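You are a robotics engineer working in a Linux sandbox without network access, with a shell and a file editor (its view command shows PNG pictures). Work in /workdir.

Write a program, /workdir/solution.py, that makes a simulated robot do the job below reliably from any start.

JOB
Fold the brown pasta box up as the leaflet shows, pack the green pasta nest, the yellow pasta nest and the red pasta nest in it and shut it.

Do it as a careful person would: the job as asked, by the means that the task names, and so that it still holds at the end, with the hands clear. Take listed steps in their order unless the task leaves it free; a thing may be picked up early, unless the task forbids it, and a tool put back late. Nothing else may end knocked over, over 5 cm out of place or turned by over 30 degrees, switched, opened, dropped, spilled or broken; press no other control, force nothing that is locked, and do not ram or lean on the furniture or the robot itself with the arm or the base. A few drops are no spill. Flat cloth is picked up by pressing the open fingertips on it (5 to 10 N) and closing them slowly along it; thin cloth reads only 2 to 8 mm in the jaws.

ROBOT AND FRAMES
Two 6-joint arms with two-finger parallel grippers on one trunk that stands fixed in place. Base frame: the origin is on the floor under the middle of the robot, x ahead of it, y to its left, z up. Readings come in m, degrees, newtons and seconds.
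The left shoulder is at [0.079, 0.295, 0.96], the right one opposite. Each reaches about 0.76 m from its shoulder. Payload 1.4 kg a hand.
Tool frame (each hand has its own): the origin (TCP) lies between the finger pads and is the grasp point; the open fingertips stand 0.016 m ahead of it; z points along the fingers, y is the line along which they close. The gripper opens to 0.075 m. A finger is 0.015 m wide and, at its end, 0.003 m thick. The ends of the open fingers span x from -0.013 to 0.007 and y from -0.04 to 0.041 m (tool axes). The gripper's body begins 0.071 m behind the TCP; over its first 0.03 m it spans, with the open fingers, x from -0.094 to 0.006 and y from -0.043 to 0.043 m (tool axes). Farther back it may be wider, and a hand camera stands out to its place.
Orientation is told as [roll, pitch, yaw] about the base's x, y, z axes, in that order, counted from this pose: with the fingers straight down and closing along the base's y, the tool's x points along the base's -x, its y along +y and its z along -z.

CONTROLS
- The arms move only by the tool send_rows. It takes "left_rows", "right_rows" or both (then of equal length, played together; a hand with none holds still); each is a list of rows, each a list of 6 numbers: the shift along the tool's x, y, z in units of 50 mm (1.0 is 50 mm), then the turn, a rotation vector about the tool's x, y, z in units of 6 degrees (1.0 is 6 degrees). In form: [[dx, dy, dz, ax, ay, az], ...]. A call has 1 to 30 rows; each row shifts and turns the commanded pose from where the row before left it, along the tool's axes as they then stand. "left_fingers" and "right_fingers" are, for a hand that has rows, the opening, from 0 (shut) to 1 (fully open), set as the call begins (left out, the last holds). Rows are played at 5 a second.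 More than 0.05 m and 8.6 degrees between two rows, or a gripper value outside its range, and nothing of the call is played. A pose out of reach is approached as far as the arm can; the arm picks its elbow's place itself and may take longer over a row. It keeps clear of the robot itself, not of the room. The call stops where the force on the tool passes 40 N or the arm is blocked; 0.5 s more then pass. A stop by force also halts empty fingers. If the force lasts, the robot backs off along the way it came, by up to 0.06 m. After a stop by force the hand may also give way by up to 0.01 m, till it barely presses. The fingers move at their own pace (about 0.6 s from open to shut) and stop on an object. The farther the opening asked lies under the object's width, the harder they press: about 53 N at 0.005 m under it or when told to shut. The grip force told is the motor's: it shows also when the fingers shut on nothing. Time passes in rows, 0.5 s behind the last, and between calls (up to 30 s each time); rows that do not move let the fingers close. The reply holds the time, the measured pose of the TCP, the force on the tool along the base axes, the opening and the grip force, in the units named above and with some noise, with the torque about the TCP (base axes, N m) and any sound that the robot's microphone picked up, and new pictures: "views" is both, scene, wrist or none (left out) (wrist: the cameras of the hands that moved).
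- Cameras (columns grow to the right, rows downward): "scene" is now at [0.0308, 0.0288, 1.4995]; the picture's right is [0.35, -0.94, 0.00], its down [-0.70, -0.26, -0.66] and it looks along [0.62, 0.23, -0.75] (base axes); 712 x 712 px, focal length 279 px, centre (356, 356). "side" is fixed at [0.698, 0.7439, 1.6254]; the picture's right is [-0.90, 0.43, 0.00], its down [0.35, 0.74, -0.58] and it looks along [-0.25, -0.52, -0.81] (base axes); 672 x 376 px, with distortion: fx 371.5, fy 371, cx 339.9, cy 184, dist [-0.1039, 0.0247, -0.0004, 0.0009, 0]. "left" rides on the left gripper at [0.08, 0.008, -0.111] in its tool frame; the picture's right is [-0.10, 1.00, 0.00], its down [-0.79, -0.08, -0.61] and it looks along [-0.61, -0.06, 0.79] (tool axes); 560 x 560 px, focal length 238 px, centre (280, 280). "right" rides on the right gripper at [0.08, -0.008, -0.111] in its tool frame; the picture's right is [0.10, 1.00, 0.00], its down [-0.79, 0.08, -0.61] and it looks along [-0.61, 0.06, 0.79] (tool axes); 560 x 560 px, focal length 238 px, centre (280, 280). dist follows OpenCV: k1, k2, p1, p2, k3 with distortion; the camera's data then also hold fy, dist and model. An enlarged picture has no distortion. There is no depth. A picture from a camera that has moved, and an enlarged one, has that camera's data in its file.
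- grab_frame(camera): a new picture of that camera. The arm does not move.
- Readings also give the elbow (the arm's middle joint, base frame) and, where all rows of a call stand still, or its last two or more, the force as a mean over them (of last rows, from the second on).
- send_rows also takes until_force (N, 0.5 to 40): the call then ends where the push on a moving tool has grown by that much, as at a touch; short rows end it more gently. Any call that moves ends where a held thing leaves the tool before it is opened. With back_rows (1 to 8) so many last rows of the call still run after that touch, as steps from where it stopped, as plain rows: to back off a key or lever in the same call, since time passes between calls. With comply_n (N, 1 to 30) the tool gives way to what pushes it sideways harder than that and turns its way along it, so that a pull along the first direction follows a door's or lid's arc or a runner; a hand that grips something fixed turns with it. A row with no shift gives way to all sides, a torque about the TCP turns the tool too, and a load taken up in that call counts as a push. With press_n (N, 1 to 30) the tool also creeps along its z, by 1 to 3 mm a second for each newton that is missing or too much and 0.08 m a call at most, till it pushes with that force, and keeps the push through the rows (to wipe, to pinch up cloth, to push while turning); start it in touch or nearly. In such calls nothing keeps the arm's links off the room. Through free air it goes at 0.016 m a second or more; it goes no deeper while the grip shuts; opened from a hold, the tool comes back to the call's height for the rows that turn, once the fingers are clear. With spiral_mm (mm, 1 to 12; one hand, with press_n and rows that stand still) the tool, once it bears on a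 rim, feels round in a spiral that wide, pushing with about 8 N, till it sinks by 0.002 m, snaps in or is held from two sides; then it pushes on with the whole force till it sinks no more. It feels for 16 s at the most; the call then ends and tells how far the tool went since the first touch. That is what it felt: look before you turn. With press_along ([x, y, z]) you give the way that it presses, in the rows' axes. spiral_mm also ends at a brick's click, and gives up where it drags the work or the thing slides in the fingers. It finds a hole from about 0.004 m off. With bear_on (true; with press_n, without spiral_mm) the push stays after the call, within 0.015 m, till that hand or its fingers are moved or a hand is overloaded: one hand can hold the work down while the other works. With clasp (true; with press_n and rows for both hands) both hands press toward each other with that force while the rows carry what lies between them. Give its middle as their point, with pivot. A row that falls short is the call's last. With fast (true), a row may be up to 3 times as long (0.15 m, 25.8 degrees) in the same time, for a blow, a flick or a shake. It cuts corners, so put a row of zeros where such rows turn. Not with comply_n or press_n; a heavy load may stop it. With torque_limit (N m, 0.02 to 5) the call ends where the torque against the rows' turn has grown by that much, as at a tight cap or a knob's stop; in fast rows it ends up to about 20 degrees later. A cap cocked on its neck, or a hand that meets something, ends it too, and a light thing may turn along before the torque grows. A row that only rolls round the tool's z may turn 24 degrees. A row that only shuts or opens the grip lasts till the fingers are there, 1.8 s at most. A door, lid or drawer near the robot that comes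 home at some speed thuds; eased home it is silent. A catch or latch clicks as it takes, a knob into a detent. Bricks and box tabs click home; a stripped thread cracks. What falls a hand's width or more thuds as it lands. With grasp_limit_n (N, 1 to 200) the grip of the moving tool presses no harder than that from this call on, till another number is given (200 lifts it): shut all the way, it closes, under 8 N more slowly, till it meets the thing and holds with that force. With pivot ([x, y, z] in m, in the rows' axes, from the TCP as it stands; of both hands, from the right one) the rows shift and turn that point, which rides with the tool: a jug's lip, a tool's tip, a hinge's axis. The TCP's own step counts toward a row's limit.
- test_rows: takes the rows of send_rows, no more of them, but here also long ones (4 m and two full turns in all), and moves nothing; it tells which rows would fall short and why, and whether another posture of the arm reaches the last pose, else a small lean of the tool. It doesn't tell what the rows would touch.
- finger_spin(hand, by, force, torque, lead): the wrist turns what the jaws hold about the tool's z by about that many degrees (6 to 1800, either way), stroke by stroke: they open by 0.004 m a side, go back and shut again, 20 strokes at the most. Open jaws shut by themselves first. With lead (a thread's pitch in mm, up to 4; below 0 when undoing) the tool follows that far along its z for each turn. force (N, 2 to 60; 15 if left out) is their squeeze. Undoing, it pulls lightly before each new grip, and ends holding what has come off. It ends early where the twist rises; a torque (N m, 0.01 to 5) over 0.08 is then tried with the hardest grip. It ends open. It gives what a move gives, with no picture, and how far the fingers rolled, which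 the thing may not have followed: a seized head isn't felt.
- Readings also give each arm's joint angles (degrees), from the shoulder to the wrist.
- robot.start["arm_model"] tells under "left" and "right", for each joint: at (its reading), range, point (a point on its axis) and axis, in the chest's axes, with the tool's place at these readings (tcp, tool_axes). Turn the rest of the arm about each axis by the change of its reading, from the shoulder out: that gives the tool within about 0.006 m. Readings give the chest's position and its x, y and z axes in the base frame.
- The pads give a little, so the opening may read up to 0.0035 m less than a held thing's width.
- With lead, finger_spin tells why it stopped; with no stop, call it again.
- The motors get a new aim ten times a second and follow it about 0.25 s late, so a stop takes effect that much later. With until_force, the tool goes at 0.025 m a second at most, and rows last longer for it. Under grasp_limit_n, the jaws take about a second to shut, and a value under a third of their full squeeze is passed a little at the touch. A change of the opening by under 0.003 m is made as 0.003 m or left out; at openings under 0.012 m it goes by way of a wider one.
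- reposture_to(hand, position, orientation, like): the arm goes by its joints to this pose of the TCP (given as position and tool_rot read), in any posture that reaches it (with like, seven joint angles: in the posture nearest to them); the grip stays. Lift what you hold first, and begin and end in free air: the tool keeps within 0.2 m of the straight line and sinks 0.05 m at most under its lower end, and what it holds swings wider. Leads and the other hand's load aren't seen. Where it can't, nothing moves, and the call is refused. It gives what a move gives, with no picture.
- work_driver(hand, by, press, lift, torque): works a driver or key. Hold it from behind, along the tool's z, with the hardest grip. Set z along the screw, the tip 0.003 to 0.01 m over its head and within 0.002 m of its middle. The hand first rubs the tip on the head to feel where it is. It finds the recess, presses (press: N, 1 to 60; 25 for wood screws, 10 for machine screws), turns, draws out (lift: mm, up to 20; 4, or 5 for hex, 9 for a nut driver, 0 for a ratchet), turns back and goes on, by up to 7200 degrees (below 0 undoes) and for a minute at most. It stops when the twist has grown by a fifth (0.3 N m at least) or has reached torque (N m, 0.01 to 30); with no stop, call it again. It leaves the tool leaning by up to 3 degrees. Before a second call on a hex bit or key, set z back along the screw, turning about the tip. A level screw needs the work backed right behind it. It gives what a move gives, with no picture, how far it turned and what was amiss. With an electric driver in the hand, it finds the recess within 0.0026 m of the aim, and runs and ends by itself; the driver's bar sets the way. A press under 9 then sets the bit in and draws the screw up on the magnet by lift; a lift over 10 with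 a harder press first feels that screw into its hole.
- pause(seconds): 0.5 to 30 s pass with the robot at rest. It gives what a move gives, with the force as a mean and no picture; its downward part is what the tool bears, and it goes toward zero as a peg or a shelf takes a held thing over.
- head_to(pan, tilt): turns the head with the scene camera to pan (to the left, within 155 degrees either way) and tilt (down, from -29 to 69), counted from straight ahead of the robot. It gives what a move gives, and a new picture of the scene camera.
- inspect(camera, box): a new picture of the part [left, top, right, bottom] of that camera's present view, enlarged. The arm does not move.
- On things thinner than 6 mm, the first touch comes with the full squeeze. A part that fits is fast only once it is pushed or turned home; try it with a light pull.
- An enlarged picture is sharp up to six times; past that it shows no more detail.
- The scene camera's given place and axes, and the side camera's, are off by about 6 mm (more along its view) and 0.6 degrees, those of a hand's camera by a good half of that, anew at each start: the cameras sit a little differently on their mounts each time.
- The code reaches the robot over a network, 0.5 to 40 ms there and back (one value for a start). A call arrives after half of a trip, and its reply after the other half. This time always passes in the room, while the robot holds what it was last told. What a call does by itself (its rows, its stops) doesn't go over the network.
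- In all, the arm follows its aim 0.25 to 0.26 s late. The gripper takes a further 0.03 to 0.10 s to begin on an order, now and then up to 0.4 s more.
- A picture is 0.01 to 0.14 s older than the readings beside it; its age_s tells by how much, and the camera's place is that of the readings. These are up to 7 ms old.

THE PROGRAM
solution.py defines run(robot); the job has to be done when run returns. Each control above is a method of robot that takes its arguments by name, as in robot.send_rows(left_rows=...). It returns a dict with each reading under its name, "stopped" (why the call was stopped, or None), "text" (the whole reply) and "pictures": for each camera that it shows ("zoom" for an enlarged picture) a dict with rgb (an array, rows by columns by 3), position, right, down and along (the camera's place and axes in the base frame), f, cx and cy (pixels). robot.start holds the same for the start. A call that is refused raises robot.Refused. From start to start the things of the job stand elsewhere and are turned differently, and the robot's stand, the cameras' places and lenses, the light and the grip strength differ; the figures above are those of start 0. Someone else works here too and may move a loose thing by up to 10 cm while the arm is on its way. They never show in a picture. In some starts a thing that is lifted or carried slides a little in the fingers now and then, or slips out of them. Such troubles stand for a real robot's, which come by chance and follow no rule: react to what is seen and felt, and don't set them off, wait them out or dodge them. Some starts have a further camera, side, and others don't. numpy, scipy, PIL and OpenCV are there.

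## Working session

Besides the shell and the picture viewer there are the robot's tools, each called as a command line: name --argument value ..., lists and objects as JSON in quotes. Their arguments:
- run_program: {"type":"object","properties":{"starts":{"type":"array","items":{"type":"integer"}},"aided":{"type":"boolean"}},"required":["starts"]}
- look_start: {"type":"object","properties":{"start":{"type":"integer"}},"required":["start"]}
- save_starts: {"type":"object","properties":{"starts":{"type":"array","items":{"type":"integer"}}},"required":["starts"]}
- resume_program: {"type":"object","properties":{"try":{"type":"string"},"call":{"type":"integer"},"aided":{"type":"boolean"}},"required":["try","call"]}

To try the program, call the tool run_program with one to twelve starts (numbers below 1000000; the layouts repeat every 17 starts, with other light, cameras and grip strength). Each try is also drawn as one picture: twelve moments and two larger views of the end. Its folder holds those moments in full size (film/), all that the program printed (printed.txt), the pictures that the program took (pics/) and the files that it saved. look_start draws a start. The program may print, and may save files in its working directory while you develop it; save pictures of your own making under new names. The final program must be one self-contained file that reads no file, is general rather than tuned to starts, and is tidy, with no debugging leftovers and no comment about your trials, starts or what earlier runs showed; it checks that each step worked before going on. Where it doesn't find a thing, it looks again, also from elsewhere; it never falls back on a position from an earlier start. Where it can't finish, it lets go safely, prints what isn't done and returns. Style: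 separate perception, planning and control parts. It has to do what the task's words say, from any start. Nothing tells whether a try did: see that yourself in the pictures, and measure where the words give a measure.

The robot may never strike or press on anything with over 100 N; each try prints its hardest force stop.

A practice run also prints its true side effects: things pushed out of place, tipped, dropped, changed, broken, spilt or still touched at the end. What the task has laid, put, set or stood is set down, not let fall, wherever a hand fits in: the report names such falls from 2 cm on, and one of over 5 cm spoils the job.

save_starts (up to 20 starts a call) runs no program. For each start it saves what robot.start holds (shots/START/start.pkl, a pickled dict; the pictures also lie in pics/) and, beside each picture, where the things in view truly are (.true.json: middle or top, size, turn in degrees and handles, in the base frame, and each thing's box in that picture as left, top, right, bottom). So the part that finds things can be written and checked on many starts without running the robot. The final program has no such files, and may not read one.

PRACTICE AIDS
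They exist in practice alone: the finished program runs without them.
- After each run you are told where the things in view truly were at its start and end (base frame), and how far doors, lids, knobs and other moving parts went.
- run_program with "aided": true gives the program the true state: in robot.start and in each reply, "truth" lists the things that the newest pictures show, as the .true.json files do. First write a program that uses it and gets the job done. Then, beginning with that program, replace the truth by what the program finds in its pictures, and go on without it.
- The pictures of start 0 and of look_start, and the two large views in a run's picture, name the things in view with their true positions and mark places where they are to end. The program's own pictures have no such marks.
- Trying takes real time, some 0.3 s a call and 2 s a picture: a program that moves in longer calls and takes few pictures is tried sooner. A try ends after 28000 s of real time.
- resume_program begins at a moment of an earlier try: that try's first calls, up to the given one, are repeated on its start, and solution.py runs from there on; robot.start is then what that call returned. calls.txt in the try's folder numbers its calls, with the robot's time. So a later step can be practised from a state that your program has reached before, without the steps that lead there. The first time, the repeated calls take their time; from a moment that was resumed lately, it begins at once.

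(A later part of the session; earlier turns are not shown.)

run_program --starts '[16,0,7,13,6]' --aided true

```text
start 16: the program ran to its end; ended at 198 s after 99 calls; force stops 0; side effects: none; picture: runs/072_start16/film.png
truly, at the start (base frame, m): brown pasta box middle [0.428, 0.175, 0.751], turned 45.0 degrees; green pasta nest middle [0.596, -0.133, 0.771], turned -42.0 degrees; brown pasta box inside top [0.426, 0.176, 0.753], turned 45.0 degrees; yellow pasta nest middle [0.657, -0.066, 0.771], turned 8.0 degrees; red pasta nest middle [0.717, 0.001, 0.771], turned 58.0 degrees; brown pasta box left back ear middle [0.275, 0.164, 0.751], turned to 0.0 degrees (shut 90.0, open 0.0); brown pasta box left side middle [0.346, 0.093, 0.751], turned to 0.0 degrees (shut 90.0, open 0.0); brown pasta box back wall middle [0.356, 0.246, 0.751], turned to -0.0 degrees (shut 90.0, open 0.0); brown pasta box left lid wing middle [0.212, 0.241, 0.751], turned to 0.0 degrees (shut 90.0, open 0.0); brown pasta box left front ear middle [0.418, 0.021, 0.751], turned to -0.0 degrees (shut 90.0, open 0.0); brown pasta box lid middle [0.289, 0.314, 0.751], turned to 0.0 degrees (shut 90.0, open 0.0); brown pasta box front wall middle [0.499, 0.104, 0.751], turned to -0.0 degrees (shut 90.0, open 0.0); brown pasta box wall top middle [0.518, 0.084, 0.751], turned to -0.0 degrees (shut 90.0, open 0.0); brown pasta box right back ear middle [0.438, 0.327, 0.751], turned to 0.0 degrees (shut 90.0, open 0.0); brown pasta box right side middle [0.509, 0.257, 0.751], turned to 0.0 degrees (shut 90.0, open 0.0); brown pasta box inner wall middle [0.537, 0.065, 0.751], turned to 0.0 degrees (shut 90.0, open 0.0)
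truly, at the end (base frame, m): brown pasta box middle [0.428, 0.175, 0.751], turned 45.0 degrees; green pasta nest middle [0.473, 0.195, 0.765], turned -42.0 degrees; brown pasta box inside top [0.426, 0.176, 0.753], turned 45.0 degrees; yellow pasta nest middle [0.404, 0.202, 0.765], turned 7.0 degrees; red pasta nest middle [0.408, 0.128, 0.765], turned 58.0 degrees; brown pasta box right lid wing middle [0.361, 0.39, 0.752], turned to 0.0 degrees (shut 90.0, open 0.0); brown pasta box lid middle [0.289, 0.314, 0.752], turned to -0.0 degrees (shut 90.0, open 0.0); brown pasta box lid flap middle [0.224, 0.378, 0.751], turned to -0.0 degrees (shut 90.0, open 0.0); brown pasta box right back ear middle [0.438, 0.327, 0.752], turned to 0.0 degrees (shut 90.0, open 0.0); brown pasta box back wall middle [0.356, 0.246, 0.751], turned to 0.0 degrees (shut 90.0, open 0.0); box leaflet middle [0.523, 0.543, 0.883], turned -41.0 degrees; brown pasta box left lid wing middle [0.212, 0.241, 0.752], turned to 0.0 degrees (shut 90.0, open 0.0); brown pasta box left back ear middle [0.275, 0.164, 0.752], turned to 0.0 degrees (shut 90.0, open 0.0); brown pasta box right side middle [0.509, 0.257, 0.752], turned to 0.0 degrees (shut 90.0, open 0.0); brown pasta box left side middle [0.346, 0.093, 0.752], turned to 0.0 degrees (shut 90.0, open 0.0)
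truly, parts that move: brown pasta box left back ear turns from 90 (shut) to 0 (open) degrees: 0 at the start, 0 to 0 on the way, 0 at the end; brown pasta box left side turns from 90 (shut) to 0 (open) degrees: 0 at the start, 0 to 0 on the way, 0 at the end; brown pasta box back wall turns from 90 (shut) to 0 (open) degrees: -0 at the start, -0 to -0 on the way, 0 at the end; brown pasta box left lid wing turns from 90 (shut) to 0 (open) degrees: 0 at the start, 0 to 0 on the way, 0 at the end; brown pasta box left front ear turns from 90 (shut) to 0 (open) degrees: -0 at the start, -0 to -0 on the way, 0 at the end; brown pasta box lid turns from 90 (shut) to 0 (open) degrees: 0 at the start, 0 to 0 on the way, -0 at the end; brown pasta box front wall turns from 90 (shut) to 0 (open) degrees: -0 at the start, -0 to -0 on the way, 0 at the end; brown pasta box wall top turns from 90 (shut) to 0 (open) degrees: -0 at the start, -0 to -0 on the way, -0 at the end

start 0: the program ran to its end; ended at 250 s after 132 calls; force stops 0; side effects: none; picture: runs/072_start0/film.png
truly, at the start (base frame, m): brown pasta box middle [0.428, 0.175, 0.751], turned 45.0 degrees; green pasta nest middle [0.567, -0.109, 0.771], turned -49.0 degrees; brown pasta box inside top [0.426, 0.176, 0.753], turned 45.0 degrees; yellow pasta nest middle [0.636, -0.05, 0.771], turned 1.0 degrees; red pasta nest middle [0.704, 0.008, 0.771], turned 51.0 degrees; brown pasta box back wall middle [0.356, 0.246, 0.751], turned to -0.0 degrees (shut 90.0, open 0.0); brown pasta box left back ear middle [0.275, 0.164, 0.751], turned to 0.0 degrees (shut 90.0, open 0.0); brown pasta box left side middle [0.346, 0.093, 0.751], turned to 0.0 degrees (shut 90.0, open 0.0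); brown pasta box lid middle [0.289, 0.314, 0.751], turned to 0.0 degrees (shut 90.0, open 0.0); brown pasta box left lid wing middle [0.212, 0.241, 0.751], turned to 0.0 degrees (shut 90.0, open 0.0); brown pasta box right back ear middle [0.438, 0.327, 0.751], turned to 0.0 degrees (shut 90.0, open 0.0); brown pasta box left front ear middle [0.418, 0.021, 0.751], turned to -0.0 degrees (shut 90.0, open 0.0); brown pasta box right side middle [0.509, 0.257, 0.751], turned to 0.0 degrees (shut 90.0, open 0.0); brown pasta box right lid wing middle [0.361, 0.39, 0.751], turned to 0.0 degrees (shut 90.0, open 0.0); brown pasta box front wall middle [0.499, 0.104, 0.751], turned to -0.0 degrees (shut 90.0, open 0.0); brown pasta box lid flap middle [0.224, 0.378, 0.751], turned to 0.0 degrees (shut 90.0, open 0.0)
truly, at the end (base frame, m): brown pasta box middle [0.428, 0.175, 0.751], turned 45.0 degrees; green pasta nest middle [0.469, 0.195, 0.765], turned -51.0 degrees; brown pasta box inside top [0.426, 0.176, 0.753], turned 45.0 degrees; yellow pasta nest middle [0.402, 0.201, 0.765], turned 1.0 degrees; red pasta nest middle [0.407, 0.129, 0.765], turned 47.0 degrees; brown pasta box right lid wing middle [0.361, 0.39, 0.752], turned to 0.0 degrees (shut 90.0, open 0.0); brown pasta box lid middle [0.289, 0.314, 0.752], turned to -0.0 degrees (shut 90.0, open 0.0); brown pasta box lid flap middle [0.224, 0.378, 0.751], turned to 0.0 degrees (shut 90.0, open 0.0); brown pasta box right back ear middle [0.438, 0.327, 0.752], turned to 0.0 degrees (shut 90.0, open 0.0); brown pasta box back wall middle [0.356, 0.246, 0.752], turned to 0.0 degrees (shut 90.0, open 0.0); brown pasta box left lid wing middle [0.212, 0.241, 0.752], turned to 0.0 degrees (shut 90.0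, open 0.0); box leaflet middle [0.534, 0.576, 0.883], turned -62.0 degrees; brown pasta box left back ear middle [0.275, 0.164, 0.752], turned to 0.0 degrees (shut 90.0, open 0.0); brown pasta box right side middle [0.509, 0.257, 0.752], turned to 0.0 degrees (shut 90.0, open 0.0); brown pasta box left side middle [0.346, 0.093, 0.752], turned to 0.0 degrees (shut 90.0, open 0.0)
truly, parts that move: brown pasta box back wall turns from 90 (shut) to 0 (open) degrees: -0 at the start, -0 to -0 on the way, 0 at the end; brown pasta box left back ear turns from 90 (shut) to 0 (open) degrees: 0 at the start, 0 to 0 on the way, 0 at the end; brown pasta box left side turns from 90 (shut) to 0 (open) degrees: 0 at the start, 0 to 0 on the way, 0 at the end; brown pasta box lid turns from 90 (shut) to 0 (open) degrees: 0 at the start, 0 to 0 on the way, -0 at the end; brown pasta box left lid wing turns from 90 (shut) to 0 (open) degrees: 0 at the start, 0 to 0 on the way, 0 at the end; brown pasta box right back ear turns from 90 (shut) to 0 (open) degrees: 0 at the start, 0 to 0 on the way, 0 at the end; brown pasta box left front ear turns from 90 (shut) to 0 (open) degrees: -0 at the start, -0 to -0 on the way, 0 at the end; brown pasta box right side turns from 90 (shut) to 0 (open) degrees: 0 at the start, 0 to 0 on the way, 0 at the end

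start 7: the program ran to its end; ended at 185 s after 97 calls; force stops 0; side effects: none; picture: runs/072_start7/film.png
truly, at the start (base frame, m): brown pasta box middle [0.463, 0.14, 0.751], turned 45.0 degrees; green pasta nest middle [0.604, -0.176, 0.771], turned -36.0 degrees; brown pasta box inside top [0.462, 0.141, 0.753], turned 45.0 degrees; yellow pasta nest middle [0.657, -0.103, 0.771], turned 14.0 degrees; red pasta nest middle [0.711, -0.031, 0.771], turned 64.0 degrees; brown pasta box left back ear middle [0.31, 0.129, 0.751], turned to 0.0 degrees (shut 90.0, open 0.0); brown pasta box left lid wing middle [0.248, 0.206, 0.751], turned to 0.0 degrees (shut 90.0, open 0.0); brown pasta box back wall middle [0.392, 0.211, 0.751], turned to -0.0 degrees (shut 90.0, open 0.0); brown pasta box left side middle [0.381, 0.058, 0.751], turned to 0.0 degrees (shut 90.0, open 0.0); brown pasta box lid middle [0.324, 0.278, 0.751], turned to 0.0 degrees (shut 90.0, open 0.0); brown pasta box lid flap middle [0.26, 0.343, 0.751], turned to 0.0 degrees (shut 90.0, open 0.0); brown pasta box left front ear middle [0.454, -0.015, 0.751], turned to -0.0 degrees (shut 90.0, open 0.0); brown pasta box right back ear middle [0.474, 0.292, 0.751], turned to 0.0 degrees (shut 90.0, open 0.0); brown pasta box right lid wing middle [0.396, 0.355, 0.751], turned to 0.0 degrees (shut 90.0, open 0.0); brown pasta box front wall middle [0.534, 0.068, 0.751], turned to -0.0 degrees (shut 90.0, open 0.0); brown pasta box right side middle [0.545, 0.221, 0.751], turned to 0.0 degrees (shut 90.0, open 0.0)
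truly, at the end (base frame, m): brown pasta box middle [0.463, 0.14, 0.751], turned 45.0 degrees; green pasta nest middle [0.508, 0.161, 0.765], turned -38.0 degrees; brown pasta box inside top [0.462, 0.141, 0.753], turned 45.0 degrees; yellow pasta nest middle [0.437, 0.165, 0.765], turned 14.0 degrees; red pasta nest middle [0.444, 0.094, 0.765], turned 62.0 degrees; brown pasta box right lid wing middle [0.397, 0.355, 0.752], turned to 0.0 degrees (shut 90.0, open 0.0); brown pasta box lid flap middle [0.26, 0.343, 0.751], turned to 0.0 degrees (shut 90.0, open 0.0); brown pasta box lid middle [0.324, 0.278, 0.752], turned to -0.0 degrees (shut 90.0, open 0.0); brown pasta box right back ear middle [0.474, 0.292, 0.752], turned to 0.0 degrees (shut 90.0, open 0.0); brown pasta box back wall middle [0.392, 0.211, 0.752], turned to 0.0 degrees (shut 90.0, open 0.0); box leaflet middle [0.594, 0.485, 0.883], turned -41.0 degrees; brown pasta box left lid wing middle [0.248, 0.206, 0.752], turned to -0.0 degrees (shut 90.0, open 0.0); brown pasta box left back ear middle [0.311, 0.129, 0.752], turned to 0.0 degrees (shut 90.0, open 0.0); brown pasta box right side middle [0.545, 0.221, 0.752], turned to 0.0 degrees (shut 90.0, open 0.0)
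truly, parts that move: brown pasta box left back ear turns from 90 (shut) to 0 (open) degrees: 0 at the start, 0 to 0 on the way, 0 at the end; brown pasta box left lid wing turns from 90 (shut) to 0 (open) degrees: 0 at the start, 0 to 0 on the way, -0 at the end; brown pasta box back wall turns from 90 (shut) to 0 (open) degrees: -0 at the start, -0 to -0 on the way, 0 at the end; brown pasta box left side turns from 90 (shut) to 0 (open) degrees: 0 at the start, 0 to 0 on the way, 0 at the end; brown pasta box lid turns from 90 (shut) to 0 (open) degrees: 0 at the start, 0 to 0 on the way, -0 at the end; brown pasta box lid flap turns from 90 (shut) to 0 (open) degrees: 0 at the start, 0 to 0 on the way, 0 at the end; brown pasta box left front ear turns from 90 (shut) to 0 (open) degrees: -0 at the start, -0 to -0 on the way, -0 at the end; brown pasta box right back ear turns from 90 (shut) to 0 (open) degrees: 0 at the start, 0 to 0 on the way, 0 at the end

start 13: the program ran to its end; ended at 189 s after 98 calls; force stops 0; side effects: none; picture: runs/072_start13/film.png
truly, at the start (base frame, m): brown pasta box middle [0.392, 0.21, 0.751], turned 45.0 degrees; green pasta nest middle [0.574, -0.07, 0.771], turned -44.0 degrees; brown pasta box inside top [0.391, 0.212, 0.753], turned 45.0 degrees; yellow pasta nest middle [0.636, -0.005, 0.771], turned 6.0 degrees; red pasta nest middle [0.698, 0.06, 0.771], turned 56.0 degrees; brown pasta box left back ear middle [0.24, 0.2, 0.751], turned to 0.0 degrees (shut 90.0, open 0.0); brown pasta box left side middle [0.31, 0.129, 0.751], turned to 0.0 degrees (shut 90.0, open 0.0); brown pasta box back wall middle [0.321, 0.282, 0.751], turned to -0.0 degrees (shut 90.0, open 0.0); brown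 pasta box left lid wing middle [0.177, 0.277, 0.751], turned to 0.0 degrees (shut 90.0, open 0.0); brown pasta box left front ear middle [0.383, 0.056, 0.751], turned to -0.0 degrees (shut 90.0, open 0.0); brown pasta box lid middle [0.253, 0.349, 0.751], turned to 0.0 degrees (shut 90.0, open 0.0); brown pasta box front wall middle [0.463, 0.139, 0.751], turned to -0.0 degrees (shut 90.0, open 0.0); brown pasta box wall top middle [0.483, 0.12, 0.751], turned to -0.0 degrees (shut 90.0, open 0.0); brown pasta box right back ear middle [0.403, 0.363, 0.751], turned to 0.0 degrees (shut 90.0, open 0.0); brown pasta box right side middle [0.474, 0.292, 0.751], turned to 0.0 degrees (shut 90.0, open 0.0); brown pasta box inner wall middle [0.502, 0.101, 0.751], turned to 0.0 degrees (shut 90.0, open 0.0)
truly, at the end (base frame, m): brown pasta box middle [0.392, 0.21, 0.751], turned 45.0 degrees; green pasta nest middle [0.44, 0.23, 0.765], turned -44.0 degrees; brown pasta box inside top [0.391, 0.212, 0.753], turned 45.0 degrees; yellow pasta nest middle [0.372, 0.238, 0.765], turned 10.0 degrees; red pasta nest middle [0.374, 0.163, 0.765], turned 58.0 degrees; brown pasta box right lid wing middle [0.326, 0.426, 0.752], turned to 0.0 degrees (shut 90.0, open 0.0); brown pasta box lid middle [0.253, 0.349, 0.752], turned to -0.0 degrees (shut 90.0, open 0.0); brown pasta box right back ear middle [0.403, 0.363, 0.752], turned to 0.0 degrees (shut 90.0, open 0.0); brown pasta box back wall middle [0.321, 0.282, 0.752], turned to 0.0 degrees (shut 90.0, open 0.0); brown pasta box lid flap middle [0.189, 0.413, 0.751], turned to 0.0 degrees (shut 90.0, open 0.0); box leaflet middle [0.518, 0.543, 0.883], turned -38.0 degrees; brown pasta box left lid wing middle [0.177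, 0.277, 0.752], turned to 0.0 degrees (shut 90.0, open 0.0); brown pasta box right side middle [0.474, 0.292, 0.752], turned to 0.0 degrees (shut 90.0, open 0.0); brown pasta box left back ear middle [0.24, 0.2, 0.752], turned to 0.0 degrees (shut 90.0, open 0.0); brown pasta box left side middle [0.31, 0.129, 0.752], turned to 0.0 degrees (shut 90.0, open 0.0); brown pasta box right front ear middle [0.546, 0.22, 0.752], turned to -0.0 degrees (shut 90.0, open 0.0)
truly, parts that move: brown pasta box left back ear turns from 90 (shut) to 0 (open) degrees: 0 at the start, 0 to 0 on the way, 0 at the end; brown pasta box left side turns from 90 (shut) to 0 (open) degrees: 0 at the start, 0 to 0 on the way, 0 at the end; brown pasta box back wall turns from 90 (shut) to 0 (open) degrees: -0 at the start, -0 to -0 on the way, 0 at the end; brown pasta box left lid wing turns from 90 (shut) to 0 (open) degrees: 0 at the start, 0 to 0 on the way, 0 at the end; brown pasta box left front ear turns from 90 (shut) to 0 (open) degrees: -0 at the start, -0 to -0 on the way, 0 at the end; brown pasta box lid turns from 90 (shut) to 0 (open) degrees: 0 at the start, 0 to 0 on the way, -0 at the end; brown pasta box front wall turns from 90 (shut) to 0 (open) degrees: -0 at the start, -0 to -0 on the way, 0 at the end; brown pasta box wall top turns from 90 (shut) to 0 (open) degrees: -0 at the start, -0 to -0 on the way, -0 at the end

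start 6: the program ran to its end; ended at 173 s after 83 calls; force stops 0; side effects: none; picture: runs/072_start6/film.png
truly, at the start (base frame, m): brown pasta box middle [0.428, 0.104, 0.751], turned 45.0 degrees; green pasta nest middle [0.577, -0.204, 0.771], turned -48.0 degrees; brown pasta box inside top [0.426, 0.105, 0.753], turned 45.0 degrees; yellow pasta nest middle [0.644, -0.143, 0.771], turned 2.0 degrees; red pasta nest middle [0.711, -0.083, 0.771], turned 52.0 degrees; brown pasta box left back ear middle [0.275, 0.093, 0.751], turned to 0.0 degrees (shut 90.0, open 0.0); brown pasta box back wall middle [0.356, 0.175, 0.751], turned to -0.0 degrees (shut 90.0, open 0.0); brown pasta box left side middle [0.346, 0.022, 0.751], turned to 0.0 degrees (shut 90.0, open 0.0); brown pasta box left lid wing middle [0.212, 0.171, 0.751], turned to 0.0 degrees (shut 90.0, open 0.0); brown pasta box lid middle [0.289, 0.243, 0.751], turned to 0.0 degrees (shut 90.0, open 0.0); brown pasta box left front ear middle [0.418, -0.05, 0.751], turned to -0.0 degrees (shut 90.0, open 0.0); brown pasta box front wall middle [0.499, 0.033, 0.751], turned to -0.0 degrees (shut 90.0, open 0.0); brown pasta box right back ear middle [0.438, 0.257, 0.751], turned to 0.0 degrees (shut 90.0, open 0.0); brown pasta box right side middle [0.509, 0.186, 0.751], turned to 0.0 degrees (shut 90.0, open 0.0); brown pasta box wall top middle [0.518, 0.014, 0.751], turned to -0.0 degrees (shut 90.0, open 0.0); brown pasta box right lid wing middle [0.361, 0.32, 0.751], turned to 0.0 degrees (shut 90.0, open 0.0)
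truly, at the end (base frame, m): brown pasta box middle [0.428, 0.104, 0.751], turned 45.0 degrees; green pasta nest middle [0.471, 0.12, 0.765], turned -48.0 degrees; brown pasta box inside top [0.426, 0.105, 0.753], turned 45.0 degrees; yellow pasta nest middle [0.401, 0.13, 0.765], turned 2.0 degrees; red pasta nest middle [0.411, 0.061, 0.765], turned 54.0 degrees; box leaflet middle [0.501, 0.494, 0.883], turned -40.0 degrees; brown pasta box right lid wing middle [0.361, 0.32, 0.752], turned to 0.0 degrees (shut 90.0, open 0.0); brown pasta box lid flap middle [0.224, 0.307, 0.751], turned to 0.0 degrees (shut 90.0, open 0.0); brown pasta box lid middle [0.289, 0.243, 0.752], turned to -0.0 degrees (shut 90.0, open 0.0); brown pasta box right back ear middle [0.438, 0.257, 0.752], turned to 0.0 degrees (shut 90.0, open 0.0); brown pasta box back wall middle [0.356, 0.175, 0.752], turned to 0.0 degrees (shut 90.0, open 0.0); brown pasta box left lid wing middle [0.212, 0.171, 0.752], turned to 0.0 degrees (shut 90.0, open 0.0); brown pasta box right side middle [0.509, 0.186, 0.752], turned to 0.0 degrees (shut 90.0, open 0.0); brown pasta box left back ear middle [0.275, 0.093, 0.752], turned to 0.0 degrees (shut 90.0, open 0.0)
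truly, parts that move: brown pasta box left back ear turns from 90 (shut) to 0 (open) degrees: 0 at the start, 0 to 0 on the way, 0 at the end; brown pasta box back wall turns from 90 (shut) to 0 (open) degrees: -0 at the start, -0 to -0 on the way, 0 at the end; brown pasta box left side turns from 90 (shut) to 0 (open) degrees: 0 at the start, 0 to 0 on the way, 0 at the end; brown pasta box left lid wing turns from 90 (shut) to 0 (open) degrees: 0 at the start, 0 to 0 on the way, 0 at the end; brown pasta box lid turns from 90 (shut) to 0 (open) degrees: 0 at the start, 0 to 0 on the way, -0 at the end; brown pasta box left front ear turns from 90 (shut) to 0 (open) degrees: -0 at the start, -0 to -0 on the way, 0 at the end; brown pasta box front wall turns from 90 (shut) to 0 (open) degrees: -0 at the start, -0 to -0 on the way, 0 at the end; brown pasta box right back ear turns from 90 (shut) to 0 (open) degrees: 0 at the start, 0 to 0 on the way, 0 at the end
```

```bash
cd /workdir; ls; ls runs | tail -30; ./w.sh '072*'; wc -l src/*.py; cat mk.sh; cat w.sh; cat v.sh
```

```text
__pycache__
dev
last.sh
lid.sh
log.txt
mk.sh
pics
runs
shots
show.sh
solution.py
src
start0
v.sh
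w.sh
066_start20
066_start21
066_start22
067_start20
067_start21
067_start25
067_start32
068_start32
069_start32
070_start10
070_start13
070_start15
070_start16
070_start2
070_start37
070_start6
070_start7
071_start0
071_start11
071_start12
071_start14
071_start15
071_start16
071_start37
071_start4
072_start0
072_start13
072_start16
072_start6
072_start7
# 072_start0
 |0: |13: ca ca |14: ca |15: sl sl sl ca <DONE t=248 cpu=43 mem=530>
# 072_start13
 |0: |13: ca |14: ca |15: sl ca <DONE t=187 cpu=37 mem=521>
# 072_start16
 |0: |13: ca |14: ca |15: sl ca <DONE t=196 cpu=37 mem=513>
# 072_start6
 |0: |13: ca |14: ca |15: ca <DONE t=171 cpu=34 mem=526>
# 072_start7
 |0: |13: ca |14: ca |15: sl ca <DONE t=184 cpu=36 mem=536>
   129 src/a_math.py
   178 src/b_shapes.py
   147 src/c_arm.py
   286 src/d_vision.py
   125 src/d_w_table.py
    68 src/d_x_calib.py
   110 src/d_y_eyes.py
   458 src/e_plan.py
   267 src/f_steps.py
   101 src/g_rig.py
   306 src/h_hands.py
   232 src/i_job.py
  2407 total
#!/bin/bash
# usage: mk.sh 'arguments of develop'   |   mk.sh final
cd /workdir
if [ "$1" = final ]; then cat src/[a-y]_*.py > solution.py; else (cat src/[a-y]_*.py dev/harness.py ${2:+dev/$2}; echo "def run(robot): develop(robot,$1)") > solution.py; fi
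python -m py_compile solution.py && wc -l solution.py
#!/bin/bash
# w.sh RUN : one line per step (plans made, mishaps, repairs, end angles)
python - "$@" <<'P'
import sys,re,glob
for d in sorted(sum((glob.glob(f'/workdir/runs/{a}') for a in sys.argv[1:]),[])):
    out=[]; print('#',d.split('/')[-1])
    for l in open(d+'/log.txt'):
        s=l.strip()
        if l.startswith('=='): out.append(' |'+s.split()[1]+':')
        elif s.startswith('PLAN'): out.append(' '+'+'.join(m[:2] for m in re.findall(r'(\w+):[lr]',s) if m!='hold'))
        elif s.startswith('MISHAP'): out.append('!('+s[7:45]+')')
        elif s.startswith(('REPAIR','LOST','TROUBLE','CRASH','DONE')): out.append(' <'+s[:60]+'>')
        elif s.startswith('STOP') and 'left the tool' not in s: out.append('*')
        elif s.startswith('LOOK'):
            b=re.search(r'\[(.*?)\]',s).group(1); big=[x for x in b.split() if abs(float(x.split('=')[1]))>7]
            if big: out.append('['+','.join(big)+']')
    print(''.join(out))
P
#!/bin/bash
# v.sh RUN : short view of a log
grep -v '^     \.' /workdir/runs/$1/log.txt | grep -v '^     [a-z]*$' | grep -v check | sed 's/ z([^ ]*//g; s/ err [^ ]*//; s/ cpu [0-9]*//' | cut -c1-${2:-130}
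```

```bash
cd /workdir; for d in runs/072*; do echo $d; grep -o 'mem=[0-9]*' $d/log.txt | tr '\n' ' '; echo; done
```

```text
runs/072_start0
mem=103 mem=441 mem=489 mem=495 mem=530 
runs/072_start13
mem=103 mem=440 mem=453 mem=497 mem=521 
runs/072_start16
mem=103 mem=441 mem=457 mem=512 mem=513 
runs/072_start6
mem=103 mem=441 mem=471 mem=471 mem=526 
runs/072_start7
mem=103 mem=440 mem=455 mem=489 mem=536 
```

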